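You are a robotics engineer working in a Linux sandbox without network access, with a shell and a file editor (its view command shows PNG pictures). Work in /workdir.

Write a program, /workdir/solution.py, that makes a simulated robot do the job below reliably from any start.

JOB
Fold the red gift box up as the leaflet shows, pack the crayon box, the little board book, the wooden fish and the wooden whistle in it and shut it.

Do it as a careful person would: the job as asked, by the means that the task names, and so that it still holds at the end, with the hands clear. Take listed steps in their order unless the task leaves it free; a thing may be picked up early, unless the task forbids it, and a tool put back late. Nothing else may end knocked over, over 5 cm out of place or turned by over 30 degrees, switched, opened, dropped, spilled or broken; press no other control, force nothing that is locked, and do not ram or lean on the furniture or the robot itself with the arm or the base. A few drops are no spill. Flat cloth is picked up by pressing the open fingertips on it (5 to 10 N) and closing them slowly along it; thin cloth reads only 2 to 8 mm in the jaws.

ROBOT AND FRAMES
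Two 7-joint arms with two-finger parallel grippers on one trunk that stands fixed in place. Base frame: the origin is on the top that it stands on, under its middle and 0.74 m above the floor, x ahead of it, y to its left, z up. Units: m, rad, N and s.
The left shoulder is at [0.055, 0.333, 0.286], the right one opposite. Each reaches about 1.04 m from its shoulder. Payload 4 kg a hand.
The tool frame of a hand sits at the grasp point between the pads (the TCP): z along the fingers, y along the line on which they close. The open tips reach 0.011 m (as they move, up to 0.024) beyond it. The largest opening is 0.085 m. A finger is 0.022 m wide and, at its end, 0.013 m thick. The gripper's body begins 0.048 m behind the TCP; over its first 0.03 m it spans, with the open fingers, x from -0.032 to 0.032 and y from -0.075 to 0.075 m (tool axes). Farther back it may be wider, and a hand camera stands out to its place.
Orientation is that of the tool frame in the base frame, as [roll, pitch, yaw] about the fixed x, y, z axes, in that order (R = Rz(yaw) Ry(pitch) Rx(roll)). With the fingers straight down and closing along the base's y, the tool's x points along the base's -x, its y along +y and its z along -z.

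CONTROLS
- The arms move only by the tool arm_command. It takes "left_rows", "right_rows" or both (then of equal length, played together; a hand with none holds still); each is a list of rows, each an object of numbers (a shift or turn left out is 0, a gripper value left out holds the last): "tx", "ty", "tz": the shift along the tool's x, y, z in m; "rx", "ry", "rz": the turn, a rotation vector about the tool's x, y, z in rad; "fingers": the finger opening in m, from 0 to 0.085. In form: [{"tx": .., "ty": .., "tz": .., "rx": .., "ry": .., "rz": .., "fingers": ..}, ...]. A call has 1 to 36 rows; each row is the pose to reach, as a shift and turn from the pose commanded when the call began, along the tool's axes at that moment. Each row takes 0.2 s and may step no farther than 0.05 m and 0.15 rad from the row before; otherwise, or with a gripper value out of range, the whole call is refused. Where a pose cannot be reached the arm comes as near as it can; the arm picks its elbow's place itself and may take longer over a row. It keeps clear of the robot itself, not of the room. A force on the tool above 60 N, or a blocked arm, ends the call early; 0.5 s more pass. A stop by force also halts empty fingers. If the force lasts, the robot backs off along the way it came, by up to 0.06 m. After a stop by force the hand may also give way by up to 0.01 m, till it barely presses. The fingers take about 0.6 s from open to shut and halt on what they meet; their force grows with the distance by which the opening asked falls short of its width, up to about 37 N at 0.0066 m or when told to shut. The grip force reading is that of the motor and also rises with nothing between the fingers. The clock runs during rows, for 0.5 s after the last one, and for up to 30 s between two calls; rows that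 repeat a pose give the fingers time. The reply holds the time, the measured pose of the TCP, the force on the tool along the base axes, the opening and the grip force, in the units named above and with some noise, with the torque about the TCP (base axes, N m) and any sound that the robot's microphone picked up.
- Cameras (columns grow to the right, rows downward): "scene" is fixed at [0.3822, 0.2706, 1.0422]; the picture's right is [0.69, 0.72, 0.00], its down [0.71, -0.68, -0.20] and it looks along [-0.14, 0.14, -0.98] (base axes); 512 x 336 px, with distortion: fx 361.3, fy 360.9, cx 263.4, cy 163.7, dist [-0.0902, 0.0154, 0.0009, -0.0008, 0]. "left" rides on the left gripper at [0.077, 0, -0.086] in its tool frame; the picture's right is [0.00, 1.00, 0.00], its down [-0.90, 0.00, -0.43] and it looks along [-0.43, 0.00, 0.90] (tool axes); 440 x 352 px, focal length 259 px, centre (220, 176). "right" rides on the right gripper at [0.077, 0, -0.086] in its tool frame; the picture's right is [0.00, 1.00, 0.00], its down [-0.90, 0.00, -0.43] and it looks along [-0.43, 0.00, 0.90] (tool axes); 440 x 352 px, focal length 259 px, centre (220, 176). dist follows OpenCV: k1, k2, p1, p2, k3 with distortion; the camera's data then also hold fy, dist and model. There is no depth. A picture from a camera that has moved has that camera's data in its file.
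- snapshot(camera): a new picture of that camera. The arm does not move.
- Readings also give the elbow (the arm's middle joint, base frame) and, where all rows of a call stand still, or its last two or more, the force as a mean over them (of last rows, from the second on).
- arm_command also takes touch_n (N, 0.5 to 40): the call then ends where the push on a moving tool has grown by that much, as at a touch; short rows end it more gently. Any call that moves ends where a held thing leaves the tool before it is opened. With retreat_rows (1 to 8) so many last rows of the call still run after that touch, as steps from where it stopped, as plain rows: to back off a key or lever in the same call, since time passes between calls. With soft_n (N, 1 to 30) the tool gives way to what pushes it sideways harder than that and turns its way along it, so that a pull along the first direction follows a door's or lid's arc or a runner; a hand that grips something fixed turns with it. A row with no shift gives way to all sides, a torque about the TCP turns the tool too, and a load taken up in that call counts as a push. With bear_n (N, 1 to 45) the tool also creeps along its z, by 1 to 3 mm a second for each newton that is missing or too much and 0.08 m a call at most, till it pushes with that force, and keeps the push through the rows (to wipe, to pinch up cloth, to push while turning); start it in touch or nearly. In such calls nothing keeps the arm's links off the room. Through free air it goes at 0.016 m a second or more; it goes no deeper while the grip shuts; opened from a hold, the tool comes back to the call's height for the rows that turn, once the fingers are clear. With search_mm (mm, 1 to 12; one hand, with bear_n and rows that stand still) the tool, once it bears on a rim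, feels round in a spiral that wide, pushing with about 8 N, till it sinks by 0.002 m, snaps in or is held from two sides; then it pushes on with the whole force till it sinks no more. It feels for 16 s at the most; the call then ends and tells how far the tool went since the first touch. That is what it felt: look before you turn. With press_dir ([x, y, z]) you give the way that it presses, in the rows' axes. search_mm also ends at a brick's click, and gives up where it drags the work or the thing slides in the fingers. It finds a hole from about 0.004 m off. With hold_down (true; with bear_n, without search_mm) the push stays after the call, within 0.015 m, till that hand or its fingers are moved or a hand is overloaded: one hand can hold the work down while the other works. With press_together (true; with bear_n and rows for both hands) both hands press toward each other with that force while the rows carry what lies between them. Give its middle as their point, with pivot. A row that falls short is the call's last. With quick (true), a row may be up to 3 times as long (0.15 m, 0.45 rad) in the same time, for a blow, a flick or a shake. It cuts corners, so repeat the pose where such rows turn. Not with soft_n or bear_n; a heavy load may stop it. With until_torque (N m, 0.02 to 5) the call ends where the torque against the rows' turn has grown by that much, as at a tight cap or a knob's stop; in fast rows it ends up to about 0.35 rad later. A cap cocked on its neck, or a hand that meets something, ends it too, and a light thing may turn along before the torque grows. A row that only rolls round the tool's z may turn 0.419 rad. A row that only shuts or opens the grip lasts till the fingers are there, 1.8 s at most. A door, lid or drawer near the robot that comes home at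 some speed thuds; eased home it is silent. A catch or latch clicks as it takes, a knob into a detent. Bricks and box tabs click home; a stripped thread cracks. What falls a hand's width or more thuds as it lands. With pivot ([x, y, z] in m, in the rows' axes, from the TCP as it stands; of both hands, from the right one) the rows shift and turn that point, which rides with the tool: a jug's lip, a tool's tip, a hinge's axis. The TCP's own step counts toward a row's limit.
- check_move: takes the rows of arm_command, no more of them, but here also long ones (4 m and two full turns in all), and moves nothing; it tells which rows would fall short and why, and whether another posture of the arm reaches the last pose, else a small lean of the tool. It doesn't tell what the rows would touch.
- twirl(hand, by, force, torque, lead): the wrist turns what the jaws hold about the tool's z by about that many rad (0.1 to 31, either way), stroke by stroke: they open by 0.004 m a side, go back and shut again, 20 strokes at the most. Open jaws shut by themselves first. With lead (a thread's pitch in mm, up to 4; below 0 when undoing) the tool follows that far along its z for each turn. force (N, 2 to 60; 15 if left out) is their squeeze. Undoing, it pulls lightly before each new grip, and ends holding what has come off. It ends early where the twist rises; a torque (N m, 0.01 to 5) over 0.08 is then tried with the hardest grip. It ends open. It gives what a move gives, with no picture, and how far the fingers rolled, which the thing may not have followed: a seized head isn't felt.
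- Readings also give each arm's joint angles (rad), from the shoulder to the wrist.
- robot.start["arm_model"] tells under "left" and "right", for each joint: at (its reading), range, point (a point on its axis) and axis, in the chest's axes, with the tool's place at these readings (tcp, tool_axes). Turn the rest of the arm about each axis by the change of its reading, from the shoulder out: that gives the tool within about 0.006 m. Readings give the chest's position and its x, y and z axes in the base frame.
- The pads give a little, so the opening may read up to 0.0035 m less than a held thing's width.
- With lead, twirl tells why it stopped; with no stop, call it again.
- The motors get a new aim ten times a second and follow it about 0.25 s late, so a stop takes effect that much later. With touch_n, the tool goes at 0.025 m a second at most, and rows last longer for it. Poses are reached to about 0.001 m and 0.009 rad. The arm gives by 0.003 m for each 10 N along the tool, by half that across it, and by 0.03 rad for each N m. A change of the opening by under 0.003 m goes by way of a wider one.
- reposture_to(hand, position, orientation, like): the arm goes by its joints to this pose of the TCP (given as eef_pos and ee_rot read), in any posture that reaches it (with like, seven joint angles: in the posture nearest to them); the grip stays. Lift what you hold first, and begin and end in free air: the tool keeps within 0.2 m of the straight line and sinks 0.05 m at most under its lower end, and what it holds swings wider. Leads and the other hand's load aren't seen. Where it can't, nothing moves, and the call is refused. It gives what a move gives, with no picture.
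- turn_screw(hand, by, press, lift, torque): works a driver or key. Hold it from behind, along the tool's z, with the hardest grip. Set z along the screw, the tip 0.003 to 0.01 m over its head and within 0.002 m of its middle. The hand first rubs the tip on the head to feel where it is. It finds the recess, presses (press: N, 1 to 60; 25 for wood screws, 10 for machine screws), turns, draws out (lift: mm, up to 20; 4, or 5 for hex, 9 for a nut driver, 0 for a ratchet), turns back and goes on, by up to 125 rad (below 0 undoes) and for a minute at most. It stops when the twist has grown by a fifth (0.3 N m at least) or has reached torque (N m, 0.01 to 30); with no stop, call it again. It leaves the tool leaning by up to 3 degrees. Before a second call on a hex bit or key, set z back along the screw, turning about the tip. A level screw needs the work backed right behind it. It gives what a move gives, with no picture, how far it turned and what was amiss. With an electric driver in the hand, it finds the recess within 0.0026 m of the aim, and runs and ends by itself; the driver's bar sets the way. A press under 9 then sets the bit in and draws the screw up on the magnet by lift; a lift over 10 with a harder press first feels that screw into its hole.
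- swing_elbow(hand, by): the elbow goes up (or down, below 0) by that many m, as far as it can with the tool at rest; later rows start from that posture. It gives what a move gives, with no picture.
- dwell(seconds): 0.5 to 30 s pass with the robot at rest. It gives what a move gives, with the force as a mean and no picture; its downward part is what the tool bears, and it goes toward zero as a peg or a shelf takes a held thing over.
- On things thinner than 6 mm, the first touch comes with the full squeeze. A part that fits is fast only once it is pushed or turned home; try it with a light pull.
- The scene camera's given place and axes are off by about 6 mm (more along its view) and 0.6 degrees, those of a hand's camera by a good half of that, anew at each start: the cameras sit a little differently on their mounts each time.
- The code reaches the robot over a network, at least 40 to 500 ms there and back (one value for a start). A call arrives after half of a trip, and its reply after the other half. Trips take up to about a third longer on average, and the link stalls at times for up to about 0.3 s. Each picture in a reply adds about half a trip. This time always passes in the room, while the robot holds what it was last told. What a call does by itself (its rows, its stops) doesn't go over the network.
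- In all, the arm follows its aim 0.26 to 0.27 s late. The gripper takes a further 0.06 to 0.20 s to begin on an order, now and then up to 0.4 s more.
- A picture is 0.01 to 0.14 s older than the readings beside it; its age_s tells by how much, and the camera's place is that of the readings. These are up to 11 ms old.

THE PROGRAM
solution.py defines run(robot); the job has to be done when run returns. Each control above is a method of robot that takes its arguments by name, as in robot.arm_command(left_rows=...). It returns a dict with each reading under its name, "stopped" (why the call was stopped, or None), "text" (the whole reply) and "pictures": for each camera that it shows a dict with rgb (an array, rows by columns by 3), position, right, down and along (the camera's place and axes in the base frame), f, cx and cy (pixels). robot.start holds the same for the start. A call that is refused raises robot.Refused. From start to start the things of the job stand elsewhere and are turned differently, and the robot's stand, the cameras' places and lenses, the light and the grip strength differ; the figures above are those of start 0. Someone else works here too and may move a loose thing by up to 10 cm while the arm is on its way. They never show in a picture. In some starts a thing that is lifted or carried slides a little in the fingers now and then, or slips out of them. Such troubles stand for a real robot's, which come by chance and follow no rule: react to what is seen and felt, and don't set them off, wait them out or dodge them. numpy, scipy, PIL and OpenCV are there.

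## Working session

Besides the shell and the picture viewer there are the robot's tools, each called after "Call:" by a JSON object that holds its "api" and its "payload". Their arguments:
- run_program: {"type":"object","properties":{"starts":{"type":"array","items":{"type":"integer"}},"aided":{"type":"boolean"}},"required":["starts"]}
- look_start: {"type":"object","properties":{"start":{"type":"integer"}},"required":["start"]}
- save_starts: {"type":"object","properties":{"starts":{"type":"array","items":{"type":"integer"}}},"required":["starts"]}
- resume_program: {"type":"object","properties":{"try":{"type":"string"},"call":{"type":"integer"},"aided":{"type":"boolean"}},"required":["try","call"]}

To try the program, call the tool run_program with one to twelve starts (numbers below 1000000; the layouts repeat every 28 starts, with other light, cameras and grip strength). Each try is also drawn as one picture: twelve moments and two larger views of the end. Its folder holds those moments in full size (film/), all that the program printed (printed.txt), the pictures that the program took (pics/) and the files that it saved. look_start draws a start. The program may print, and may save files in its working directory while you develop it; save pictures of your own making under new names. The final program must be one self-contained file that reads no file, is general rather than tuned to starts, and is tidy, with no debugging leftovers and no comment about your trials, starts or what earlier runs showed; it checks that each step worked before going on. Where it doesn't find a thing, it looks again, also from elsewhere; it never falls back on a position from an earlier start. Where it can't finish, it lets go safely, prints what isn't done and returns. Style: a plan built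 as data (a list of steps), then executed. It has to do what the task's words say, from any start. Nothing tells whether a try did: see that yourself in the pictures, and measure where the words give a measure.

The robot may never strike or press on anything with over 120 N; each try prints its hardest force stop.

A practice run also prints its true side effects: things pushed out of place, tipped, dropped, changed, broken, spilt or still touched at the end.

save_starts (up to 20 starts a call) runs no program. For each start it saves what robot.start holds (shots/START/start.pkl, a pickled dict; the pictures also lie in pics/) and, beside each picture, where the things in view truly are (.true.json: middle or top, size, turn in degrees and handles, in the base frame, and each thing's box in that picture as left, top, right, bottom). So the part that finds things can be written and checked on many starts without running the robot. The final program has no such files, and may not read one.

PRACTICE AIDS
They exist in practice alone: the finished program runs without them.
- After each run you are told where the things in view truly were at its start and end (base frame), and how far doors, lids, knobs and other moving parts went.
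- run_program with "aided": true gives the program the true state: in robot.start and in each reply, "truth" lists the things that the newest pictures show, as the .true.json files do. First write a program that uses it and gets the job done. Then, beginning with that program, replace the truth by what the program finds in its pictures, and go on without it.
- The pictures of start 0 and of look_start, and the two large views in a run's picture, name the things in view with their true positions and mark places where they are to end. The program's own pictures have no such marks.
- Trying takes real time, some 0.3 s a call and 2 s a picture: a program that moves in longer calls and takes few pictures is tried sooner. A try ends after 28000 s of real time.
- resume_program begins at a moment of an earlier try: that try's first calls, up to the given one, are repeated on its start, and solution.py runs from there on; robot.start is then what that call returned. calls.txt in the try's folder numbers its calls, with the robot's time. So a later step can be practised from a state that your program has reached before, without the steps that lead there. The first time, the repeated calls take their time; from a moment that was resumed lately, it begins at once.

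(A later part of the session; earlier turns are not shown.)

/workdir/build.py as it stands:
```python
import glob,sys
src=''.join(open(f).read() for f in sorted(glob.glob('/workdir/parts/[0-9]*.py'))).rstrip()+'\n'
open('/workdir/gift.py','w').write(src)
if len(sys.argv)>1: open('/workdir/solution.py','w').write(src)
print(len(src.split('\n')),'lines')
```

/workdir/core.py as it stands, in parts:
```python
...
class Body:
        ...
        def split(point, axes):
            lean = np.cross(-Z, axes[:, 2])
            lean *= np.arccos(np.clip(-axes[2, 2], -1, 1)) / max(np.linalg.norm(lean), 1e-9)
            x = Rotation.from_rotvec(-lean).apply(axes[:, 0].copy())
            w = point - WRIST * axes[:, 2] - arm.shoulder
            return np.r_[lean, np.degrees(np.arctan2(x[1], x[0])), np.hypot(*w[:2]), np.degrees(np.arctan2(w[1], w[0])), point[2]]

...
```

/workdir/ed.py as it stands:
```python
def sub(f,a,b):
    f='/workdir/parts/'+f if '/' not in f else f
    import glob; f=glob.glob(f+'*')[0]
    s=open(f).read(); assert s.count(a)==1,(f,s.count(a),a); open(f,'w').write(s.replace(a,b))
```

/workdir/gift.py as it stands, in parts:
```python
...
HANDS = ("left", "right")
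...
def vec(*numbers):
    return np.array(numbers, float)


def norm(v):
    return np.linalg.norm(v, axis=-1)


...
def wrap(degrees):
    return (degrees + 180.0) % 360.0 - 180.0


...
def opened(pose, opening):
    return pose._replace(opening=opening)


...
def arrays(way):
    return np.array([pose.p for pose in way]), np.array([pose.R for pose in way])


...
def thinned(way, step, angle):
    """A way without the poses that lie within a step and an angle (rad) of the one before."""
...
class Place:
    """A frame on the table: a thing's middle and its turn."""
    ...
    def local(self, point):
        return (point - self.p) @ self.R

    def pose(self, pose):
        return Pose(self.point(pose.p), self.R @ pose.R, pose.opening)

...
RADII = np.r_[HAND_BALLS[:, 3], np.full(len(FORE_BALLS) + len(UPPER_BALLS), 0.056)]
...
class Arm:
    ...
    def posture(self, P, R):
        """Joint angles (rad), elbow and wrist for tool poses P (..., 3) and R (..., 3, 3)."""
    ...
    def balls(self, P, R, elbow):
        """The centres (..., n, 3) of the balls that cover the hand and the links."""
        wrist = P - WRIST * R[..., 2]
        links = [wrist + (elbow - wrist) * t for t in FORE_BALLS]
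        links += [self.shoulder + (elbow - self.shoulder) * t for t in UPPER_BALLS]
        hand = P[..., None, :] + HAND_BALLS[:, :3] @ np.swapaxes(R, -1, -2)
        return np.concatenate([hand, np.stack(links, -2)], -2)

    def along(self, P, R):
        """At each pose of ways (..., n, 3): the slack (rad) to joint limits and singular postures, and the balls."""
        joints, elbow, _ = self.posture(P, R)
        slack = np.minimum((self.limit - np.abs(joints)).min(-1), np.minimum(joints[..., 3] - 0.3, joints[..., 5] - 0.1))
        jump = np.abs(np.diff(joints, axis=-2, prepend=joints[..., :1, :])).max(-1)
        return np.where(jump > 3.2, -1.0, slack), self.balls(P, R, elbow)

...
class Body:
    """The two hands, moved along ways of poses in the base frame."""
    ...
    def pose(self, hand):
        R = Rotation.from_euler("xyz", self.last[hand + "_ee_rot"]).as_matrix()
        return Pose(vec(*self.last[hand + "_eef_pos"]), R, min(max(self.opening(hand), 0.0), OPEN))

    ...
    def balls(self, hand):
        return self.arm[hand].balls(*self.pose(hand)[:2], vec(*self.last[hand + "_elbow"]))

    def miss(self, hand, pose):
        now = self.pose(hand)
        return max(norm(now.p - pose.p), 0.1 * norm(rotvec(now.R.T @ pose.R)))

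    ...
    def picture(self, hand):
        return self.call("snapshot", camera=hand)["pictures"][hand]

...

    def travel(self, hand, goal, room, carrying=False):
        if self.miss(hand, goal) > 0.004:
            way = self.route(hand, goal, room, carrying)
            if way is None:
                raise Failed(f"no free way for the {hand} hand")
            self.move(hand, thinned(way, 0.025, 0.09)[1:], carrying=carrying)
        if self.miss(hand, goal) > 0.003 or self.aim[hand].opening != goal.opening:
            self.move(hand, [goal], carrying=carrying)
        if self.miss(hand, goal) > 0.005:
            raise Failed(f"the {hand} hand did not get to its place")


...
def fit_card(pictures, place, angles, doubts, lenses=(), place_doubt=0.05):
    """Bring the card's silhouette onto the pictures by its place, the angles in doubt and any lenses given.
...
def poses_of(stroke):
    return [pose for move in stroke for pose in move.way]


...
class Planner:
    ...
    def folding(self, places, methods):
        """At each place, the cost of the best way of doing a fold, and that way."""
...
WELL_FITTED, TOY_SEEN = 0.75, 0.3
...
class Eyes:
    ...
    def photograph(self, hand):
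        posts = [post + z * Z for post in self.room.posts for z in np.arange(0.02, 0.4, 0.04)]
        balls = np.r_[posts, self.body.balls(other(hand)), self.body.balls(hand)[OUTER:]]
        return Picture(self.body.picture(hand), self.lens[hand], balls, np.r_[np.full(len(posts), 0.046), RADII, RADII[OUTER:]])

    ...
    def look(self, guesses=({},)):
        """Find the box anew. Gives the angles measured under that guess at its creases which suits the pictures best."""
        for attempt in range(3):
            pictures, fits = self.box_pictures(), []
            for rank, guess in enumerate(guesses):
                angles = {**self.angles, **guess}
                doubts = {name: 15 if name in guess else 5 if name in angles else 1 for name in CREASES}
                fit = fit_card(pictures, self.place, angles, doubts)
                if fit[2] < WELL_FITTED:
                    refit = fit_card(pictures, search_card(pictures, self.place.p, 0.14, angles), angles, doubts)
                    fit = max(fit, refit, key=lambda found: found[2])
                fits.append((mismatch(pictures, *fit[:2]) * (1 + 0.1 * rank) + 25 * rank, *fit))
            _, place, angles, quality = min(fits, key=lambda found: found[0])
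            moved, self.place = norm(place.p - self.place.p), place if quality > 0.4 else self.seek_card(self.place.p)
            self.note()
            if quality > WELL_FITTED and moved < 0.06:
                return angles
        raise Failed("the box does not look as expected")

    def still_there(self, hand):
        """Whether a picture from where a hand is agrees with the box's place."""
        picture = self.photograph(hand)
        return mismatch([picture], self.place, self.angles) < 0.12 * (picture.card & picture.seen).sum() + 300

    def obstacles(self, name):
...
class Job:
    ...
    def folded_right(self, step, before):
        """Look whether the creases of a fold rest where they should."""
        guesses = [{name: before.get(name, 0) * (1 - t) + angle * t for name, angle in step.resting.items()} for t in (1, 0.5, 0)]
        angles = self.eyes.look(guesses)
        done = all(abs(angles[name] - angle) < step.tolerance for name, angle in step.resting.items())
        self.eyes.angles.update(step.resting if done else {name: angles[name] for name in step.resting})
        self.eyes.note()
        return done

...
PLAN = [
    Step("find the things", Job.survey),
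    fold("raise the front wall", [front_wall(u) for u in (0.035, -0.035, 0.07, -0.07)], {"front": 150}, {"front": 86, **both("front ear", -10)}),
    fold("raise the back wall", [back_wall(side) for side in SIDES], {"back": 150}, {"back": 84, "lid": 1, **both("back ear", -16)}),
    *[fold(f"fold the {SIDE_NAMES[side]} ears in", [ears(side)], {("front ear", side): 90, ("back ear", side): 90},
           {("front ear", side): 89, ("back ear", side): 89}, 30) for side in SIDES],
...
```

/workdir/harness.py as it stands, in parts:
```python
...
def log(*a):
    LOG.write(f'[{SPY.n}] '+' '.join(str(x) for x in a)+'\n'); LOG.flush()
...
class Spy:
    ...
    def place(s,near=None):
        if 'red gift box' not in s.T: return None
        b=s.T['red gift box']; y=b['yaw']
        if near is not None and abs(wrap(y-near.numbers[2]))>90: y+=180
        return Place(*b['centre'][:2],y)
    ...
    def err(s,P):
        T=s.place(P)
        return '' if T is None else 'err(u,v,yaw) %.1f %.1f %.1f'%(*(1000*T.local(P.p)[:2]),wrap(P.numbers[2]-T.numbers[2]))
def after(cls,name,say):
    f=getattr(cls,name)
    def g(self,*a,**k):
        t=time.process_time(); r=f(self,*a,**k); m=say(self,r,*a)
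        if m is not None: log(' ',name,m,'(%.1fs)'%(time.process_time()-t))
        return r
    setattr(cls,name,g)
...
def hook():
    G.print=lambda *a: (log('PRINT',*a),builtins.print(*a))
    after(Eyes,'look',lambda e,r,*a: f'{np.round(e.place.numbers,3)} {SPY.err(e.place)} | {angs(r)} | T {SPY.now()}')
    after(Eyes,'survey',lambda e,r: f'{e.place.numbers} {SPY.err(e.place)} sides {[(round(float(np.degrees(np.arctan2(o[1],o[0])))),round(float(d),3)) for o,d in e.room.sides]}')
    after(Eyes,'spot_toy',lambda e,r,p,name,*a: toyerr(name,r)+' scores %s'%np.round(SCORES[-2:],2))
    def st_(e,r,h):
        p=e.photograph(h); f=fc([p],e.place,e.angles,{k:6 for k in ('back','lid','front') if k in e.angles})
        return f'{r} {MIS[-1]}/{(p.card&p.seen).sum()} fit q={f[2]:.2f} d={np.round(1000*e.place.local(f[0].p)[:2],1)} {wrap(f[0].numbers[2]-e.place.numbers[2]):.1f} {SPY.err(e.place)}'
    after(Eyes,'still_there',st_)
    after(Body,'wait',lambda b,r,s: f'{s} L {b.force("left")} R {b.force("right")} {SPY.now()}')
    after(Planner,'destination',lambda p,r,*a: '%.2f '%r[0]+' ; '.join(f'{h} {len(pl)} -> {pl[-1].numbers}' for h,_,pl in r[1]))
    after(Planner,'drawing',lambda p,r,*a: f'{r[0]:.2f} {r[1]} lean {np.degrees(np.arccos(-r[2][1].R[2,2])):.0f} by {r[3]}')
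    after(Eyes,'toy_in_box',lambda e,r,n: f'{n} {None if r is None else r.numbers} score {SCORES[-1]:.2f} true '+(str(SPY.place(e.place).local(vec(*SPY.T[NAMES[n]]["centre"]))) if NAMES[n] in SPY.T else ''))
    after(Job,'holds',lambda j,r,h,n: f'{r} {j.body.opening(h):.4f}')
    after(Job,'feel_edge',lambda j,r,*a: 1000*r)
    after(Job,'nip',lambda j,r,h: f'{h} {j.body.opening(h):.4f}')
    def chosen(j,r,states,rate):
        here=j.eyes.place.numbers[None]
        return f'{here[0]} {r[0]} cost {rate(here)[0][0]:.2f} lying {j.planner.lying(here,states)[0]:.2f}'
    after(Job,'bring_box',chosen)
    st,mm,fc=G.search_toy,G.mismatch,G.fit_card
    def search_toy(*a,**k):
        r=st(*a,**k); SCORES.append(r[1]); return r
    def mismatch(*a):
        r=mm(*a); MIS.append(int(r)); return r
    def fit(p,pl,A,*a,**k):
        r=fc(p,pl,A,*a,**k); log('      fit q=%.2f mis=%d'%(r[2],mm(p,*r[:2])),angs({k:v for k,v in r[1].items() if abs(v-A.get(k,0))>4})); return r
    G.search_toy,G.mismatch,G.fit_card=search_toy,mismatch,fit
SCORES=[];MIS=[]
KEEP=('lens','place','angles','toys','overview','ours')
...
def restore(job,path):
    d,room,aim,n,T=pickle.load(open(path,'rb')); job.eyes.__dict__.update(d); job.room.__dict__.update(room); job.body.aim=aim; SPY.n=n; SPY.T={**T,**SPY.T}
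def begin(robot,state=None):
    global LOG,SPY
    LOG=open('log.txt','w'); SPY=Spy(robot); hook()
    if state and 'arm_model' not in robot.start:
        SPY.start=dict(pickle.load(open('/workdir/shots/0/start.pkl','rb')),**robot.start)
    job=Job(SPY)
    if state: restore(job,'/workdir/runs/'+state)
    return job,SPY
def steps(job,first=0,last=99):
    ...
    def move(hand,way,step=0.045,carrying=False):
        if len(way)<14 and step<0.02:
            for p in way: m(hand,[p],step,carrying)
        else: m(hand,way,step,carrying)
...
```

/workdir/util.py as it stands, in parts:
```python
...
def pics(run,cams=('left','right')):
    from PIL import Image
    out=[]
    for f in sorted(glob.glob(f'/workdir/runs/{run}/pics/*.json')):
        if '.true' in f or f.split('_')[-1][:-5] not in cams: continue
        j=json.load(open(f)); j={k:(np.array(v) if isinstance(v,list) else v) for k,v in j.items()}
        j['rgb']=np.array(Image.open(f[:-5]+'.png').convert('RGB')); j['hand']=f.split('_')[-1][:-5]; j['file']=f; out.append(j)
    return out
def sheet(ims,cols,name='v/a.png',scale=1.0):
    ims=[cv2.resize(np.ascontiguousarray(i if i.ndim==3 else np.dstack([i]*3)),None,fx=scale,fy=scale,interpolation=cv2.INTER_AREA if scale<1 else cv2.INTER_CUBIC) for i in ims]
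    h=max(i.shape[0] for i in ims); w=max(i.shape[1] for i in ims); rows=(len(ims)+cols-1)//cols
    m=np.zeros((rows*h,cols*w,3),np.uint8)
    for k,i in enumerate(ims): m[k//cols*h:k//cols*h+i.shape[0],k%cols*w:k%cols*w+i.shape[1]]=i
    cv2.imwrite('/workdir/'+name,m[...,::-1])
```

Call:
{"api": "resume_program", "payload": {"try": "046_start24", "call": 65, "aided": true}}

```text
start 24: the program ran to its end; ended at 649 s after 148 calls; force stops 0; side effects: none; picture: runs/051_start24/film.png
truly, at the start (base frame, m): red gift box middle [0.237, -0.106, 0.002], turned 101.0 degrees; crayon box middle [0.267, 0.136, 0.009], turned -35.0 degrees; red gift box inside top [0.234, -0.107, 0.003], turned 101.0 degrees; little board book middle [0.087, 0.101, 0.009], turned -121.0 degrees; wooden fish middle [0.274, 0.302, 0.009], turned 110.0 degrees; wooden whistle middle [-0.005, 0.179, 0.009], turned -171.0 degrees; red gift box front wall middle [0.324, -0.089, 0.002], turned to 0.0 degrees (shut 90.0, open 0.0); red gift box left front ear middle [0.347, -0.207, 0.002], turned to -0.0 degrees (shut 90.0, open 0.0); red gift box right front ear middle [0.299, 0.03, 0.002], turned to -0.0 degrees (shut 90.0, open 0.0); red gift box left outer wall middle [0.263, -0.231, 0.002], turned to -0.0 degrees (shut 90.0, open 0.0); red gift box left wall top middle [0.269, -0.264, 0.002], turned to 0.0 degrees (shut 90.0, open 0.0); red gift box right outer wall middle [0.212, 0.02, 0.002], turned to -0.0 degrees (shut 90.0, open 0.0); red gift box left inner wall middle [0.276, -0.295, 0.002], turned to 0.0 degrees (shut 90.0, open 0.0); red gift box right wall top middle [0.206, 0.052, 0.002], turned to -0.0 degrees (shut 90.0, open 0.0);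 red gift box back wall middle [0.151, -0.123, 0.002], turned to -0.0 degrees (shut 90.0, open 0.0); red gift box right inner wall middle [0.199, 0.083, 0.002], turned to 0.0 degrees (shut 90.0, open 0.0)
truly, at the end (base frame, m): red gift box middle [0.255, -0.014, 0.002], turned 8.0 degrees; crayon box middle [0.267, 0.136, 0.009], turned -35.0 degrees; red gift box inside top [0.254, -0.01, 0.003], turned 8.0 degrees; little board book middle [0.087, 0.101, 0.009], turned -121.0 degrees; wooden fish middle [0.274, 0.302, 0.009], turned 110.0 degrees; red gift box left front ear middle [0.165, -0.062, 0.031], turned to 89.4 degrees (shut 90.0, open 0.0); red gift box front wall middle [0.263, -0.075, 0.031], turned to 86.1 degrees (shut 90.0, open 0.0); red gift box left lid wing middle [0.135, 0.054, 0.116], turned to 0.2 degrees (shut 90.0, open 0.0); red gift box left back ear middle [0.154, 0.011, 0.035], turned to 86.6 degrees (shut 90.0, open 0.0); red gift box right lid wing middle [0.351, 0.084, 0.116], turned to 0.2 degrees (shut 90.0, open 0.0); red gift box left outer wall middle [0.128, -0.032, 0.002], turned to 0.3 degrees (shut 90.0, open 0.0); red gift box lid middle [0.243, 0.069, 0.115], turned to -0.3 degrees (shut 90.0, open 0.0); red gift box left wall top middle [0.096, -0.037, 0.002], turned to -0.0 degrees (shut 90.0, open 0.0); red gift box tuck flap middle [0.241, 0.086, 0.197], turned to 0.8 degrees (shut 90.0, open 0.0); red gift box back wall middle [0.246, 0.05, 0.031], turned to 77.9 degrees (shut 90.0, open 0.0); red gift box left inner wall middle [0.064, -0.041, 0.002], turned to -0.0 degrees (shut 90.0, open 0.0)
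truly, parts that move: red gift box front wall turns from 90 (shut) to 0 (open) degrees: 0 at the start, 0 to 90.2 on the way, 86.1 at the end; red gift box left front ear turns from 90 (shut) to 0 (open) degrees: -0 at the start, -8.6 to 150.9 on the way, 89.4 at the end; red gift box right front ear turns from 90 (shut) to 0 (open) degrees: -0 at the start, -8.6 to 152 on the way, 89.9 at the end; red gift box left outer wall turns from 90 (shut) to 0 (open) degrees: -0 at the start, -0.1 to 0.5 on the way, 0.3 at the end; red gift box left wall top turns from 90 (shut) to 0 (open) degrees: 0 at the start, 0 to 0 on the way, -0 at the end; red gift box right outer wall turns from 90 (shut) to 0 (open) degrees: -0 at the start, -0.4 to 0.4 on the way, 0.3 at the end; red gift box left inner wall turns from 90 (shut) to 0 (open) degrees: 0 at the start, 0 to 0 on the way, -0 at the end; red gift box right wall top turns from 90 (shut) to 0 (open) degrees: -0 at the start, -0.7 to -0 on the way, -0.6 at the end
Could not roll the right wall over its ears and lock it: the right hand did not get to its place
FAILED at 5 roll the right wall over its ears and lock it
```

```bash
cd /workdir && W=230 ./lg 1 'nip|left the tool|feel_edge|STEP'
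```

```text
== /workdir/runs/051_start24
[65] destination 0.93 left 16 -> [ 0.2295 -0.1836 -51.0983] (8.8s)
[70] still_there True 517/57216 fit q=0.94 d=[ 0.9 -0.1] 0.1 e 0.5 0.4 -0.1 (0.3s)
[83] fit q=0.98 mis=667 
[83] look [ 0.23 -0.185 -51.176] e 0.9 0.2 -0.2 | f=86 rfe=-10 lfe=-9 | T fw=86 lfe=-9 rfe=-9 (1.4s)
[83] bring_box [ 0.2297 -0.1846 -51.1763] left cost 0.68 lying 0.25 (11.0s)
[86] still_there True 361/45025 fit q=0.94 d=[0.3 0.5] 0.0 e 0.9 0.2 -0.2 (0.3s)
[98] wait 30 L [2.2 3.6 8.2] R [-4.4 1.3 30.9] fw=86 lfe=-9 rfe=-8 bw=148 rbe=-28 lbe=-28 tf=4 (0.0s)
[105] fit q=0.93 mis=1011 rbe=-12 lbe=-20
[105] fit q=0.59 mis=41049 b=66 l=-37 rbe=9 lbe=5
[105] fit q=0.60 mis=41145 b=65 l=-36 rbe=8 lbe=7
[105] fit q=0.60 mis=44460 b=17 l=21
[105] fit q=0.60 mis=44479 b=18 l=21
[105] look [ 0.228 -0.185 -50.84 ] e 0.5 -0.1 0.2 | f=86 rfe=-10 lfe=-10 b=86 l=3 rbe=-12 lbe=-20 | T fw=86 lfe=-9 rfe=-8 bw=88 rbe=-13 lbe=-13 (4.7s)
[105] END 2 True cpu 16 pics 8 t 325
[105] destination 0.75 left 6 -> [ 0.2783 -0.0605 -0.8395] (7.0s)
[109] still_there True 3571/61440 fit q=0.92 d=[-3.5 -3.1] -0.6 e 0.5 -0.1 0.2 (0.3s)
[122] fit q=0.96 mis=1337 
[122] look [ 0.277 -0.061 -0.909] e 0.4 -0.3 0.1 | f=86 rfe=-10 lfe=-9 b=83 rbe=-15 lbe=-15 | T fw=86 lfe=-8 rfe=-8 bw=83 rbe=-13 lbe=-13 (1.2s)
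[122] bring_box [ 0.2774 -0.0613 -0.9088] right cost 0.50 lying 0.26 (8.9s)
[125] still_there True 1446/59753 fit q=0.91 d=[0.9 0.5] 0.1 e 0.4 -0.3 0.1 (0.5s)
[131] wait 10 L [-0.2 0.5 -0.1] R [ 0.6 -0.4 0. ] fw=90 lfe=-8 rfe=-8 bw=76 rbe=148 lbe=-13 (0.0s)
[135] wait 10 L [-1.5 -0.8 0.4] R [-0.3 0.1 0.3] fw=90 lfe=-8 rfe=151 bw=77 rbe=87 lbe=-13 (0.0s)
[146] fit q=0.98 mis=802 b=77
[146] fit q=0.98 mis=868 b=77 rbe=56
[146] fit q=0.93 mis=1562 rfe=12 b=77 rbe=14
[146] look [ 0.277 -0.062 -1.269] e 0.1 -0.6 -0.3 | f=86 rfe=91 lfe=-8 b=77 rbe=89 lbe=-15 | T fw=86 lfe=-8 rfe=90 bw=77 rbe=87 lbe=-13 (2.6s)
[146] END 3 True cpu 13 pics 16 t 451
[146] destination 0.42 left 19 -> [ 0.2771 -0.1616 178.7307] (7.6s)
[150] still_there True 2196/59080 fit q=0.94 d=[-2.7 -2.4] -0.7 e 0.1 -0.6 -0.3 (0.3s)
[164] fit q=0.96 mis=1746 b=75
[164] look [ 0.278 -0.162 178.704] e -1.4 -0.0 -0.3 | f=86 rfe=89 lfe=-8 b=75 rbe=88 lbe=-15 | T fw=86 lfe=-8 rfe=90 bw=76 rbe=87 lbe=-13 (1.4s)
[164] bring_box [ 0.2784 -0.162 178.7042] right cost 0.16 lying 0.26 (9.7s)
[167] still_there True 1868/54181 fit q=0.85 d=[-0.3 -0.9] 0.1 e -1.4 -0.0 -0.3 (0.4s)
[173] wait 10 L [ 0.1 -0.1 -0.1] R [-0.6 0.2 0.1] fw=90 lfe=-8 rfe=90 bw=80 rbe=87 lbe=147 (0.0s)
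[177] wait 10 L [-0.3 0.8 -0.6] R [ 0.3 -1.5 0. ] fw=90 lfe=150 rfe=90 bw=79 rbe=87 lbe=87 (0.0s)
[187] fit q=0.96 mis=2099 lfe=94 b=78
[187] fit q=0.96 mis=2199 b=78 lbe=46
[187] fit q=0.92 mis=2717 lfe=17 b=78 lbe=12
[187] look [ 0.278 -0.163 178.287] e -1.8 0.3 0.3 | f=87 rfe=89 lfe=94 b=78 rbe=89 lbe=92 | T fw=86 lfe=90 rfe=90 bw=79 rbe=87 lbe=87 (3.2s)
[187] END 4 True cpu 14 pics 24 t 575
[187] destination 1.35 left 18 -> [ 0.2528 -0.0134 8.2866] (14.1s)
[190] still_there True 2091/53096 fit q=0.94 d=[ 3.2 -1.2] 0.0 e -1.8 0.3 0.3 (0.4s)
[202] fit q=0.99 mis=2345 b=78
[202] look [ 0.254 -0.013 8.17 ] e -0.8 0.7 0.2 | f=87 rfe=89 lfe=89 b=78 rbe=88 lbe=89 | T fw=86 lfe=89 rfe=90 bw=78 rbe=87 lbe=87 (1.1s)
[202] bring_box [ 0.2541 -0.0134 8.1705] right cost 1.10 lying 0.25 (16.0s)
[205] still_there True 1757/54822 fit q=0.94 d=[ 1.6 -1.4] -0.3 e -0.8 0.7 0.2 (0.4s)
[210] SHORT right hand out of reach, approached as far as the arm can: row 20 (row 20: the arm would meet the other arm; short by 0.017 m and 0.0 rad)
[211] SHORT right hand out of reach, approached as far as the arm can: row 1 (row 1: the arm would meet the other arm; short by 0.031 m and 0.035 rad)
[211] PRINT Could not roll the right wall over its ears and lock it: the right hand did not get to its place
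[213] END 5 False cpu 17 pics 30 t 649
```

```bash
cd /workdir && cat > solution.py <<'E'
import sys; sys.path.insert(0,'/workdir')
from harness import *
def run(robot):
    job,spy=begin(robot,'051_start24/state_4.pkl'); b=job.body; b.aim={h:b.pose(h) for h in HANDS}
    pickle.dump({k:v for k,v in robot.start.items() if k!='pictures'},open('last.pkl','wb'))
    P=Place(0.2541,-0.0134,8.1705)
    for h in HANDS:
        p=b.pose(h); j,el,wr=b.arm[h].posture(p.p,p.R)
        log(h,P.local(p.p),'elbow',el,vec(*b.last[h+'_elbow']),'j',j,vec(*b.last[h+'_joint angles']))
    A,B=b.balls('right'),b.balls('left'); D=norm(A[:,None]-B[None])-RADII[:,None]-RADII[None]
    for k in np.argsort(D.ravel())[:6]: log(np.unravel_index(k,D.shape),D.ravel()[k],P.local(A[k//len(B)]),P.local(B[k%len(B)]))
    f=job.planner.folding(P.numbers[None],PLAN[5].methods)[1][0]; g=P.pose(poses_of(f.strokes[0])[0])
    A=b.arm['right'].along(*arrays([g]))[1][0]; D=norm(A[:,None]-B[None])-RADII[:,None]-RADII[None]
    for k in np.argsort(D.ravel())[:3]: log('goal',np.unravel_index(k,D.shape),D.ravel()[k])
    log(P.local(g.p),P.R.T@g.R)
E
```

```text
(no output)
```

Call:
{"api": "resume_program", "payload": {"try": "051_start24", "call": 211, "aided": true}}

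```text
start 24: the program ran to its end; ended at 646 s after 0 calls; force stops 0; side effects: gift box front is still touched; picture: runs/052_start24/film.png
truly, at the start (base frame, m): red gift box middle [0.237, -0.106, 0.002], turned 101.0 degrees; crayon box middle [0.267, 0.136, 0.009], turned -35.0 degrees; red gift box inside top [0.234, -0.107, 0.003], turned 101.0 degrees; little board book middle [0.087, 0.101, 0.009], turned -121.0 degrees; wooden fish middle [0.274, 0.302, 0.009], turned 110.0 degrees; wooden whistle middle [-0.005, 0.179, 0.009], turned -171.0 degrees; red gift box front wall middle [0.324, -0.089, 0.002], turned to 0.0 degrees (shut 90.0, open 0.0); red gift box left front ear middle [0.347, -0.207, 0.002], turned to -0.0 degrees (shut 90.0, open 0.0); red gift box right front ear middle [0.299, 0.03, 0.002], turned to -0.0 degrees (shut 90.0, open 0.0); red gift box left outer wall middle [0.263, -0.231, 0.002], turned to -0.0 degrees (shut 90.0, open 0.0); red gift box left wall top middle [0.269, -0.264, 0.002], turned to 0.0 degrees (shut 90.0, open 0.0); red gift box right outer wall middle [0.212, 0.02, 0.002], turned to -0.0 degrees (shut 90.0, open 0.0); red gift box left inner wall middle [0.276, -0.295, 0.002], turned to 0.0 degrees (shut 90.0, open 0.0); red gift box right wall top middle [0.206, 0.052, 0.002], turned to -0.0 degrees (shut 90.0, open 0.0); red gift box back wall middle [0.151, -0.123, 0.002], turned to -0.0 degrees (shut 90.0, open 0.0); red gift box right inner wall middle [0.199, 0.083, 0.002], turned to 0.0 degrees (shut 90.0, open 0.0)
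truly, at the end (base frame, m): red gift box middle [0.254, -0.013, 0.002], turned 8.0 degrees; crayon box middle [0.267, 0.136, 0.009], turned -35.0 degrees; red gift box inside top [0.254, -0.009, 0.003], turned 8.0 degrees; little board book middle [0.087, 0.101, 0.009], turned -121.0 degrees; wooden fish middle [0.274, 0.302, 0.009], turned 110.0 degrees; wooden whistle middle [-0.005, 0.179, 0.009], turned -171.0 degrees; red gift box left front ear middle [0.156, -0.063, 0.03], turned to 67.5 degrees (shut 90.0, open 0.0); red gift box front wall middle [0.263, -0.072, 0.031], turned to 89.9 degrees (shut 90.0, open 0.0); red gift box left outer wall middle [0.128, -0.032, 0.002], turned to 0.4 degrees (shut 90.0, open 0.0); red gift box left back ear middle [0.152, 0.013, 0.035], turned to 85.2 degrees (shut 90.0, open 0.0); red gift box back wall middle [0.245, 0.052, 0.03], turned to 76.0 degrees (shut 90.0, open 0.0); red gift box left inner wall middle [0.063, -0.041, 0.002], turned to -0.0 degrees (shut 90.0, open 0.0); red gift box right front ear middle [0.354, -0.032, 0.03], turned to 88.5 degrees (shut 90.0, open 0.0); red gift box right lid wing middle [0.349, 0.089, 0.116], turned to 0.2 degrees (shut 90.0, open 0.0); red gift box lid middle [0.242, 0.073, 0.115], turned to -0.4 degrees (shut 90.0, open 0.0); red gift box tuck flap middle [0.239, 0.093, 0.195], turned to 0.8 degrees (shut 90.0, open 0.0)
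truly, parts that move: red gift box front wall turns from 90 (shut) to 0 (open) degrees: 0 at the start, 0 to 90 on the way, 89.9 at the end; red gift box left front ear turns from 90 (shut) to 0 (open) degrees: -0 at the start, -8.6 to 143.9 on the way, 67.5 at the end; red gift box right front ear turns from 90 (shut) to 0 (open) degrees: -0 at the start, -8.6 to 150.7 on the way, 88.5 at the end; red gift box left outer wall turns from 90 (shut) to 0 (open) degrees: -0 at the start, -0.2 to 0.6 on the way, 0.4 at the end; red gift box left wall top turns from 90 (shut) to 0 (open) degrees: 0 at the start, 0 to 0 on the way, 0 at the end; red gift box right outer wall turns from 90 (shut) to 0 (open) degrees: -0 at the start, -0.3 to 0.4 on the way, 0.3 at the end; red gift box left inner wall turns from 90 (shut) to 0 (open) degrees: 0 at the start, 0 to 0 on the way, -0 at the end; red gift box right wall top turns from 90 (shut) to 0 (open) degrees: -0 at the start, -0.5 to -0 on the way, -0.4 at the end
```

```bash
cd /workdir && W=330 ./lg 1 | sed 's/np.int64//g'
```

```text
== /workdir/runs/052_start24
[187] left [-0.0638 -0.0593 0.0473] elbow [0.1117 0.0755 0.6173] [0.307 0.1052 0.542 ] j [-1.3704 0.6647 0. 1.9109 0.3273 0.5827 -1.349 ] [ 0.768 0.932 -0.974 1.887 1.138 1.045 0.667]
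[187] right [0.1593 0.0942 0.2773] elbow [ 0.2291 -0.1306 0.6159] [ 0.2189 -0.1244 0.6161] j [ 0.8675 0.6701 0. 0.9992 0.07 1.5554 -0.7949] [ 0.929 0.67 0.138 1.002 -0.152 1.564 -0.74 ]
[187] ((17), (21)) -0.006920480754508462 [0.1441 0.055 0.5912] [0.0692 0.1099 0.542 ]
[187] ((18), (21)) 0.0009254987546835902 [0.0954 0.0151 0.5974] [0.0692 0.1099 0.542 ]
[187] ((11), (21)) 0.01431627585919381 [0.1885 0.0949 0.5457] [0.0692 0.1099 0.542 ]
[187] ((18), (20)) 0.016461178354302268 [0.0954 0.0151 0.5974] [0.0317 0.0759 0.504 ]
[187] ((16), (21)) 0.019701985421009004 [0.1928 0.095 0.585 ] [0.0692 0.1099 0.542 ]
[187] ((10), (21)) 0.021769325046376957 [0.1831 0.0948 0.496 ] [0.0692 0.1099 0.542 ]
[187] goal ((17), (21)) -0.04204935511709176
[187] goal ((18), (21)) -0.03748541907243211
[187] goal ((18), (20)) -0.013133809379586761
[187] [0.1283 0.14 0.2637] [[ 0.9903 -0. -0.1392]
 [ 0. -1. 0. ]
 [-0.1392 0. -0.9903]]
```

```bash
cd /workdir
python - <<'E'
from ed import sub
sub('4','''    def travel(self, hand, goal, room, carrying=False):
        if self.miss(hand, goal) > 0.004:
            way''','''    def raise_elbow(self, hand):
        """The elbow strays to the side as the arm moves; the ways are planned with it on top."""
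        top = self.arm[hand].posture(*self.pose(hand)[:2])[1]
        if norm(top - self.last[hand + "_elbow"]) > 0.03:
            self.call("swing_elbow", hand=hand, by=float(top[2] - self.last[hand + "_elbow"][2] + 0.02))

    def travel(self, hand, goal, room, carrying=False):
        if self.miss(hand, goal) > 0.004:
            self.raise_elbow(hand)
            way''')
sub('4','''            self.move(hand, thinned(way, 0.025, 0.09)[1:], carrying=carrying)
''','''            self.move(hand, thinned(way, 0.025, 0.09)[1:], carrying=carrying)
            self.raise_elbow(hand)
''')
sub('9a','''        picture = self.photograph(hand)
        return mismatch([picture], self.place, self.angles) < 0.12 * (picture.card & picture.seen).sum() + 300
''','''        place, _, quality = fit_card([self.photograph(hand)], self.place, self.angles, dict.fromkeys(self.angles, 6))
        return quality > 0.6 and norm(place.p - self.place.p) < 0.008 and abs(wrap(place.numbers[2] - self.place.numbers[2])) < 2.5
''')
sub('9a','''mismatch(pictures, *fit[:2]) * (1 + 0.1 * rank) + 25 * rank, *fit))''','''mismatch(pictures, *fit[:2]) + 150 * (rank > 0), *fit))''')
sub('9a','''                if fit[2] < WELL_FITTED:
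                    refit''','''                if max([fit[2]] + [found[3] for found in fits]) < WELL_FITTED:
                    refit''')
sub('9a','''for t in (1, 0.5, 0)]
        angles =''','''for t in (1, 0.5, 0)]
        guesses += [{**step.resting, name: before.get(name, 0)} for name in step.furthest if len(step.furthest) > 1]
        angles =''')
s=open('/workdir/harness.py').read()
a=s.index('    def st_('); b=s.index("    after(Body,'wait'")
s=s[:a]+'''    after(Eyes,'still_there',lambda e,r,h: f'{r} q={FITS[-1][2]:.2f} d={np.round(1000*e.place.local(FITS[-1][0].p)[:2],1)} {wrap(FITS[-1][0].numbers[2]-e.place.numbers[2]):.1f} {SPY.err(e.place)}')
    def dev(b,h): return norm(b.arm[h].posture(*b.pose(h)[:2])[1]-b.last[h+'_elbow'])
    cl=Body.call
    def call(b,name,**k):
        d0={h:dev(b,h) for h in HANDS}; r=cl(b,name,**k)
        for h in HANDS:
            if abs(dev(b,h)-d0[h])>0.03 and ELBOW: log('     elbow',name[:5],h[0],'%.2f->%.2f'%(d0[h],dev(b,h)),'J3 %.2f J6 %.2f J7 %.2f'%tuple(b.last[h+'_joint angles'][i] for i in (2,5,6)))
        return r
    Body.call=call
'''+s[b:]
s=s.replace("r=fc(p,pl,A,*a,**k); log(","r=fc(p,pl,A,*a,**k); FITS.append(r)\n        if len(p)>1: log(").replace("if abs(v-A.get(k,0))>4})); return r","if abs(v-A.get(k,0))>4}))\n        return r").replace("SCORES=[];","ELBOW=True;FITS=[];SCORES=[];")
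open('/workdir/harness.py','w').write(s)
E
python build.py
cat > solution.py <<'E'
import sys; sys.path.insert(0,'/workdir')
from harness import *
def run(robot):
    job,spy=begin(robot,'051_start24/state_3.pkl')
    G.ATTEMPTS=1
    steps(job,4)
E
```

```text
1728 lines
```

Call:
{"api": "resume_program", "payload": {"try": "051_start24", "call": 143, "aided": true}}

```text
start 24: the program ran to its end; ended at 472 s after 7 calls; force stops 0; side effects: none; picture: runs/053_start24/film.png
truly, at the start (base frame, m): red gift box middle [0.237, -0.106, 0.002], turned 101.0 degrees; crayon box middle [0.267, 0.136, 0.009], turned -35.0 degrees; red gift box inside top [0.234, -0.107, 0.003], turned 101.0 degrees; little board book middle [0.087, 0.101, 0.009], turned -121.0 degrees; wooden fish middle [0.274, 0.302, 0.009], turned 110.0 degrees; wooden whistle middle [-0.005, 0.179, 0.009], turned -171.0 degrees; red gift box front wall middle [0.324, -0.089, 0.002], turned to 0.0 degrees (shut 90.0, open 0.0); red gift box left front ear middle [0.347, -0.207, 0.002], turned to -0.0 degrees (shut 90.0, open 0.0); red gift box right front ear middle [0.299, 0.03, 0.002], turned to -0.0 degrees (shut 90.0, open 0.0); red gift box left outer wall middle [0.263, -0.231, 0.002], turned to -0.0 degrees (shut 90.0, open 0.0); red gift box left wall top middle [0.269, -0.264, 0.002], turned to 0.0 degrees (shut 90.0, open 0.0); red gift box right outer wall middle [0.212, 0.02, 0.002], turned to -0.0 degrees (shut 90.0, open 0.0); red gift box left inner wall middle [0.276, -0.295, 0.002], turned to 0.0 degrees (shut 90.0, open 0.0); red gift box right wall top middle [0.206, 0.052, 0.002], turned to -0.0 degrees (shut 90.0, open 0.0); red gift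 box back wall middle [0.151, -0.123, 0.002], turned to -0.0 degrees (shut 90.0, open 0.0); red gift box right inner wall middle [0.199, 0.083, 0.002], turned to 0.0 degrees (shut 90.0, open 0.0)
truly, at the end (base frame, m): red gift box middle [0.199, -0.22, 0.002], turned -29.0 degrees; crayon box middle [0.267, 0.136, 0.009], turned -35.0 degrees; red gift box inside top [0.201, -0.217, 0.003], turned -29.0 degrees; little board book middle [0.087, 0.101, 0.009], turned -121.0 degrees; wooden fish middle [0.274, 0.302, 0.009], turned 110.0 degrees; wooden whistle middle [-0.005, 0.179, 0.009], turned -171.0 degrees; red gift box tuck flap middle [0.23, -0.166, 0.201], turned to 0.9 degrees (shut 90.0, open 0.0); red gift box lid middle [0.229, -0.166, 0.118], turned to 1.5 degrees (shut 90.0, open 0.0); red gift box left lid wing middle [0.134, -0.113, 0.119], turned to 0.2 degrees (shut 90.0, open 0.0); red gift box right lid wing middle [0.324, -0.22, 0.119], turned to 0.2 degrees (shut 90.0, open 0.0); red gift box back wall middle [0.228, -0.168, 0.031], turned to 87.7 degrees (shut 90.0, open 0.0); red gift box left back ear middle [0.126, -0.104, 0.029], turned to -12.2 degrees (shut 90.0, open 0.0); red gift box right back ear middle [0.3, -0.238, 0.031], turned to 85.0 degrees (shut 90.0, open 0.0); red gift box front wall middle [0.169, -0.274, 0.031], turned to 85.4 degrees (shut 90.0, open 0.0); red gift box right front ear middle [0.265, -0.298, 0.032], turned to 88.5 degrees (shut 90.0, open 0.0); red gift box left outer wall middle [0.087, -0.158, 0.002], turned to 0.0 degrees (shut 90.0, open 0.0)
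truly, parts that move: red gift box front wall turns from 90 (shut) to 0 (open) degrees: 0 at the start, 0 to 90 on the way, 85.4 at the end; red gift box left front ear turns from 90 (shut) to 0 (open) degrees: -0 at the start, -8.6 to -0 on the way, -8.5 at the end; red gift box right front ear turns from 90 (shut) to 0 (open) degrees: -0 at the start, -8.6 to 150.7 on the way, 88.5 at the end; red gift box left outer wall turns from 90 (shut) to 0 (open) degrees: -0 at the start, -0 to 0.3 on the way, 0 at the end; red gift box left wall top turns from 90 (shut) to 0 (open) degrees: 0 at the start, 0 to 0 on the way, 0 at the end; red gift box right outer wall turns from 90 (shut) to 0 (open) degrees: -0 at the start, -0.3 to 0.1 on the way, -0.1 at the end; red gift box left inner wall turns from 90 (shut) to 0 (open) degrees: 0 at the start, 0 to 0 on the way, -0 at the end; red gift box right wall top turns from 90 (shut) to 0 (open) degrees: -0 at the start, -0.5 to -0 on the way, -0.5 at the end
Could not fold the left ears in: the box is not where it was
FAILED at 4 fold the left ears in
```

```bash
cd /workdir && W=200 ./lg 1 'nip|left the tool|feel_edge|STEP'; sed -n 140,147p runs/051_start24/calls.txt
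```

```text
== /workdir/runs/053_start24
[146] destination 0.42 left 19 -> [ 0.2771 -0.1616 178.7307] (11.3s)
[150] elbow arm_c l 0.01->0.14 J3 -0.81 J6 1.10 J7 -1.64
[151] still_there False q=0.33 d=[-11.7 -36.8] -21.9 e 3.4 168.9 24.7 (0.4s)
[151] PRINT Could not fold the left ears in: the box is not where it was
[153] END 4 False cpu 12 pics 1 t 472
140 433.5 s arm_command
141 440.1 s arm_command
142 442.4 s arm_command
143 442.6 s snapshot
144 445.0 s arm_command
145 451.0 s arm_command
146 451.1 s snapshot
147 462.4 s arm_command
```

```bash
cd /workdir && python - <<'E'
s=open('/workdir/harness.py').read()
s=s.replace("job.body.aim=aim; SPY.n=n","job.body.aim={h:opened(job.body.pose(h),aim[h].opening) for h in HANDS}; SPY.n=n")
open('/workdir/harness.py','w').write(s)
E
```

```text
(no output)
```

Call:
{"api": "resume_program", "payload": {"try": "051_start24", "call": 146, "aided": true}}

```text
start 24: the program ran to its end; ended at 980 s after 206 calls; force stops 0; side effects: none; picture: runs/054_start24/film.png
truly, at the start (base frame, m): red gift box middle [0.237, -0.106, 0.002], turned 101.0 degrees; crayon box middle [0.267, 0.136, 0.009], turned -35.0 degrees; red gift box inside top [0.234, -0.107, 0.003], turned 101.0 degrees; little board book middle [0.087, 0.101, 0.009], turned -121.0 degrees; wooden fish middle [0.274, 0.302, 0.009], turned 110.0 degrees; wooden whistle middle [-0.005, 0.179, 0.009], turned -171.0 degrees; red gift box front wall middle [0.324, -0.089, 0.002], turned to 0.0 degrees (shut 90.0, open 0.0); red gift box left front ear middle [0.347, -0.207, 0.002], turned to -0.0 degrees (shut 90.0, open 0.0); red gift box right front ear middle [0.299, 0.03, 0.002], turned to -0.0 degrees (shut 90.0,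 open 0.0); red gift box left outer wall middle [0.263, -0.231, 0.002], turned to -0.0 degrees (shut 90.0, open 0.0); red gift box left wall top middle [0.269, -0.264, 0.002], turned to 0.0 degrees (shut 90.0, open 0.0); red gift box right outer wall middle [0.212, 0.02, 0.002], turned to -0.0 degrees (shut 90.0, open 0.0); red gift box left inner wall middle [0.276, -0.295, 0.002], turned to 0.0 degrees (shut 90.0, open 0.0); red gift box right wall top middle [0.206, 0.052, 0.002], turned to -0.0 degrees (shut 90.0, open 0.0); red gift box back wall middle [0.151, -0.123, 0.002], turned to -0.0 degrees (shut 90.0, open 0.0); red gift box right inner wall middle [0.199, 0.083, 0.002], turned to 0.0 degrees (shut 90.0, open 0.0)
truly, at the end (base frame, m): red gift box middle [0.256, -0.005, 0.002], turned 177.0 degrees; crayon box middle [0.305, -0.019, 0.012], turned -94.0 degrees; red gift box inside top [0.256, -0.009, 0.003], turned 177.0 degrees; little board book middle [0.087, 0.101, 0.009], turned -121.0 degrees; wooden fish middle [0.274, 0.302, 0.009], turned 110.0 degrees; wooden whistle middle [-0.005, 0.179, 0.009], turned -171.0 degrees; red gift box tuck flap middle [0.253, -0.066, 0.201], turned to 0.7 degrees (shut 90.0, open 0.0); red gift box lid middle [0.253, -0.065, 0.118], turned to -0.3 degrees (shut 90.0, open 0.0); red gift box left lid wing middle [0.362, -0.07, 0.119], turned to 1.4 degrees (shut 90.0, open 0.0); red gift box left wall top middle [0.351, -0.01, 0.061], turned to 82.6 degrees (shut 90.0, open 0.0); red gift box front wall middle [0.259, 0.053, 0.031], turned to 90.2 degrees (shut 90.0, open 0.0); red gift box left inner wall middle [0.348, -0.01, 0.032], turned to 96.7 degrees (shut 90.0, open 0.0); red gift box left outer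 wall middle [0.355, -0.01, 0.031], turned to 89.6 degrees (shut 90.0, open 0.0); red gift box right lid wing middle [0.145, -0.06, 0.119], turned to 1.3 degrees (shut 90.0, open 0.0); red gift box right wall top middle [0.161, -0.001, 0.061], turned to 81.9 degrees (shut 90.0, open 0.0); red gift box back wall middle [0.253, -0.065, 0.031], turned to 89.7 degrees (shut 90.0, open 0.0)
truly, parts that move: red gift box front wall turns from 90 (shut) to 0 (open) degrees: 0 at the start, 0 to 90.4 on the way, 90.2 at the end; red gift box left front ear turns from 90 (shut) to 0 (open) degrees: -0 at the start, -8.5 to 151 on the way, 89.5 at the end; red gift box right front ear turns from 90 (shut) to 0 (open) degrees: -0 at the start, -0 to 90 on the way, 89.5 at the end; red gift box left outer wall turns from 90 (shut) to 0 (open) degrees: -0 at the start, -0 to 90.4 on the way, 89.6 at the end; red gift box left wall top turns from 90 (shut) to 0 (open) degrees: 0 at the start, 0 to 93.3 on the way, 82.6 at the end; red gift box right outer wall turns from 90 (shut) to 0 (open) degrees: -0 at the start, -0.1 to 90.4 on the way, 89.6 at the end; red gift box left inner wall turns from 90 (shut) to 0 (open) degrees: 0 at the start, 0 to 109.1 on the way, 96.7 at the end; red gift box right wall top turns from 90 (shut) to 0 (open) degrees: -0 at the start, -0.5 to 89.8 on the way, 81.9 at the end
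Could not pack the crayon box: the crayon box lies in the way of the lid's flaps
FAILED at 7 pack the crayon box
```

```bash
cd /workdir && W=200 ./lg 1 'nip|left the tool|feel_edge|STEP'
```

```text
== /workdir/runs/054_start24
[146] destination 0.42 left 19 -> [ 0.2771 -0.1616 178.7307] (11.7s)
[148] elbow swing l 0.13->0.05 J3 -0.46 J6 1.42 J7 1.38
[149] elbow arm_c l 0.05->0.02 J3 0.16 J6 0.99 J7 -1.07
[150] still_there True q=0.94 d=[-3.1 -0.4] -0.4 e 1.1 -1.6 -0.3 (0.4s)
[154] elbow arm_c l 0.02->0.14 J3 -0.68 J6 0.86 J7 1.44
[159] elbow swing l 0.14->0.05 J3 -0.27 J6 1.02 J7 1.97
[160] elbow arm_c l 0.05->0.00 J3 0.33 J6 1.38 J7 0.02
[165] elbow arm_c l 0.01->0.04 J3 -0.27 J6 1.46 J7 1.66
[167] fit q=0.99 mis=1658 b=75
[167] look [ 0.276 -0.161 178.626] e -1.5 0.4 -0.4 | f=86 rfe=89 lfe=-9 b=75 rbe=88 lbe=-14 | T fw=86 lfe=-8 rfe=88 bw=75 rbe=85 lbe=-12 (2.0s)
[167] bring_box [ 0.2765 -0.1614 178.6262] right cost 0.16 lying 0.26 (14.8s)
[171] still_there True q=0.84 d=[-0.3 -1. ] 0.1 e -1.5 0.4 -0.4 (0.4s)
[178] elbow arm_c r 0.04->0.01 J3 0.08 J6 0.73 J7 0.53
[179] wait 10 L [-0.3 -1.3 0.2] R [ 0.1 0.9 -0.6] fw=90 lfe=-8 rfe=88 bw=76 rbe=85 lbe=147 (0.0s)
[183] wait 10 L [-0.3 0.5 0.4] R [ 0. -1.3 -0.2] fw=90 lfe=151 rfe=88 bw=77 rbe=85 lbe=87 (0.0s)
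[189] elbow arm_c l 0.04->0.00 J3 0.30 J6 1.40 J7 0.02
[194] elbow arm_c l 0.00->0.04 J3 -0.28 J6 1.45 J7 1.65
[196] fit q=0.98 mis=2009 lfe=94 b=77
[196] fit q=0.97 mis=2122 b=76 lbe=47
[196] fit q=0.93 mis=2842 lfe=16 b=76 lbe=10
[196] fit q=0.96 mis=2131 lfe=15 b=77
[196] fit q=0.95 mis=2650 lfe=94 b=76 lbe=12
[196] look [ 0.277 -0.162 178.291] e -1.7 0.8 0.3 | f=87 rfe=89 lfe=94 b=77 rbe=88 lbe=91 | T fw=86 lfe=90 rfe=88 bw=77 rbe=85 lbe=87 (5.5s)
[196] END 4 True cpu 22 pics 6 t 594
[196] destination 1.37 left 18 -> [ 0.2517 -0.0119 8.2915] (16.6s)
[200] still_there True q=0.99 d=[ 3. -0.7] -0.0 e -1.7 0.8 0.3 (0.3s)
[204] elbow arm_c l 0.05->0.09 J3 -0.45 J6 0.65 J7 1.38
[208] elbow swing l 0.09->0.05 J3 -0.28 J6 0.91 J7 1.66
[215] fit q=0.88 mis=2333 b=74
[215] look [ 0.253 -0.012 7.836] e -0.4 0.4 -0.2 | f=86 rfe=89 lfe=89 b=74 rbe=87 lbe=88 | T fw=86 lfe=90 rfe=88 bw=74 rbe=85 lbe=87 (1.7s)
[215] bring_box [ 0.2525 -0.0116 7.8364] right cost 1.12 lying 0.27 (19.2s)
[218] still_there True q=0.96 d=[ 1.6 -1.3] -0.2 e -0.4 0.4 -0.2 (0.4s)
[227] wait 1 L [ 0.3 -0.6 1.9] R [0.2 0.5 0.2] fw=90 lfe=90 rfe=88 bw=92 rbe=85 lbe=87 (0.0s)
[236] elbow arm_c r 0.02->0.09 J3 0.56 J6 0.74 J7 -1.79
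[239] wait 3 L [ 0.9 -0.3 -0.6] R [-1.3 -0.6 13.2] fw=90 lfe=90 rfe=90 row=90 rwt=72 bw=87 riw=109 rbe=90 lbe=87 (0.0s)
[241] SOUND heard: click, click
[245] elbow arm_c r 0.07->0.01 J3 0.36 J6 1.40 J7 0.01
[255] elbow arm_c l 0.04->0.01 J3 -0.07 J6 1.45 J7 1.00
[256] fit q=0.97 mis=2500 
[256] fit q=0.98 mis=2500 ro=88 ri=41
[256] fit q=0.85 mis=7815 ro=-22 rt=-18 ri=-14
[256] look [ 0.253 -0.011 7.943] e -0.4 0.7 -0.1 | f=90 rfe=86 lfe=89 b=86 rbe=89 lbe=89 ro=88 rt=86 ri=97 | T fw=90 lfe=90 rfe=90 row=90 rwt=82 bw=86 riw=97 rbe=90 lbe=87 (3.2s)
[256] END 5 True cpu 24 pics 12 t 748
[256] destination 1.38 left 18 -> [ 0.2535 -0.0113 177.9434] (18.7s)
[259] still_there True q=0.97 d=[2.9 2. ] 0.8 e -0.4 0.7 -0.1 (0.4s)
[263] elbow arm_c l 0.03->0.10 J3 0.62 J6 0.57 J7 -0.18
[267] elbow swing l 0.09->0.06 J3 0.55 J6 0.84 J7 -0.58
[272] elbow arm_c l 0.05->0.01 J3 -0.01 J6 1.40 J7 1.25
[273] fit q=0.89 mis=1994 f=92
[273] look [ 0.252 -0.01 177.606] e 0.0 -2.1 -0.4 | f=92 rfe=89 lfe=90 b=85 rbe=89 lbe=89 ro=89 rt=83 ri=97 | T fw=90 lfe=90 rfe=90 row=90 rwt=82 bw=86 riw=97 rbe=90 lbe=87 (1.4s)
[273] bring_box [ 0.2521 -0.01 177.6057] left cost 1.18 lying 0.21 (21.2s)
[277] still_there True q=0.91 d=[-1.5 4.5] -1.0 e 0.0 -2.1 -0.4 (0.5s)
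[282] elbow arm_c l 0.00->0.04 J3 0.43 J6 1.64 J7 -0.74
[286] wait 1 L [-0.1 -1. 0.2] R [1.3 1. 5.2] fw=90 lfe=90 rfe=90 row=90 rwt=82 bw=90 riw=97 rbe=90 lbe=87 l=4 llw=4 (0.0s)
[297] elbow arm_c l 0.02->0.10 J3 0.59 J6 0.76 J7 -1.89
[300] wait 3 L [ 0.1 -0.6 9.8] R [ 0.7 0.1 -0.4] fw=90 lfe=90 rfe=90 low=90 lwt=71 row=90 liw=109 rwt=82 bw=90 riw=97 rbe=90 lbe=90 (0.0s)
[302] SOUND heard: click, click
[305] elbow swing l 0.09->0.05 J3 0.35 J6 0.83 J7 -2.16
[306] elbow arm_c l 0.05->0.00 J3 0.23 J6 1.39 J7 0.01
[311] elbow arm_c r 0.04->0.00 J3 0.29 J6 1.40 J7 -0.01
[315] elbow arm_c l 0.00->0.05 J3 -0.50 J6 1.43 J7 1.11
[317] fit q=0.99 mis=1823 f=92 b=89
[317] fit q=0.99 mis=1849 f=92 b=89 lo=89
[317] fit q=0.90 mis=7241 f=92 b=88 lo=-21 lt=-19 li=-14
[317] look [ 0.251 -0.006 177.369] e 0.6 -1.6 -0.6 | f=92 rfe=89 lfe=86 b=89 rbe=89 lbe=86 ro=89 rt=83 ri=97 lo=89 lt=83 li=97 | T fw=90 lfe=90 rfe=90 low=90 lwt=82 row=90 liw=97 rwt=82 bw=90 riw=97 r
[317] END 6 True cpu 26 pics 18 t 902
[317] bring_box [ 0.2514 -0.0064 177.3691] right cost 0.00 lying 0.04 (0.0s)
[319] elbow arm_c l 0.03->0.00 J3 0.21 J6 1.39 J7 0.02
[321] spot_toy crayon box [ 0.2615 0.1395 144. ] err -6.5 -0.4 yaw -1 scores [0.62 0.58] (1.2s)
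[324] holds True 0.0462 (0.0s)
[326] holds True 0.0462 (0.0s)
[331] toy_in_box crayon box [ -0.0607 0.0142 -89.3691] score 0.38 true [-0.0497 0.0114 0.012 ] (1.9s)
[338] toy_in_box crayon box [ -0.0657 0.013 -89.3691] score 0.37 true [-0.0487 0.0115 0.012 ] (1.9s)
[345] toy_in_box crayon box [ -0.0637 0.0141 -101.3691] score 0.37 true [-0.0487 0.0115 0.012 ] (1.4s)
[350] PRINT Could not pack the crayon box: the crayon box lies in the way of the lid's flaps
[352] END 7 False cpu 9 pics 22 t 980
```

```bash
cd /workdir
python - <<'E'
from util import *
P=pics('054_start24'); print([p['file'].split('/')[-1] for p in P[-6:]])
sheet([p['rgb'] for p in P[-4:-2]],2,scale=1.5)
E
```

```text
['360_left.json', '363_left.json', '368_right.json', '378_right.json', '385_right.json', '393_right.json']
```

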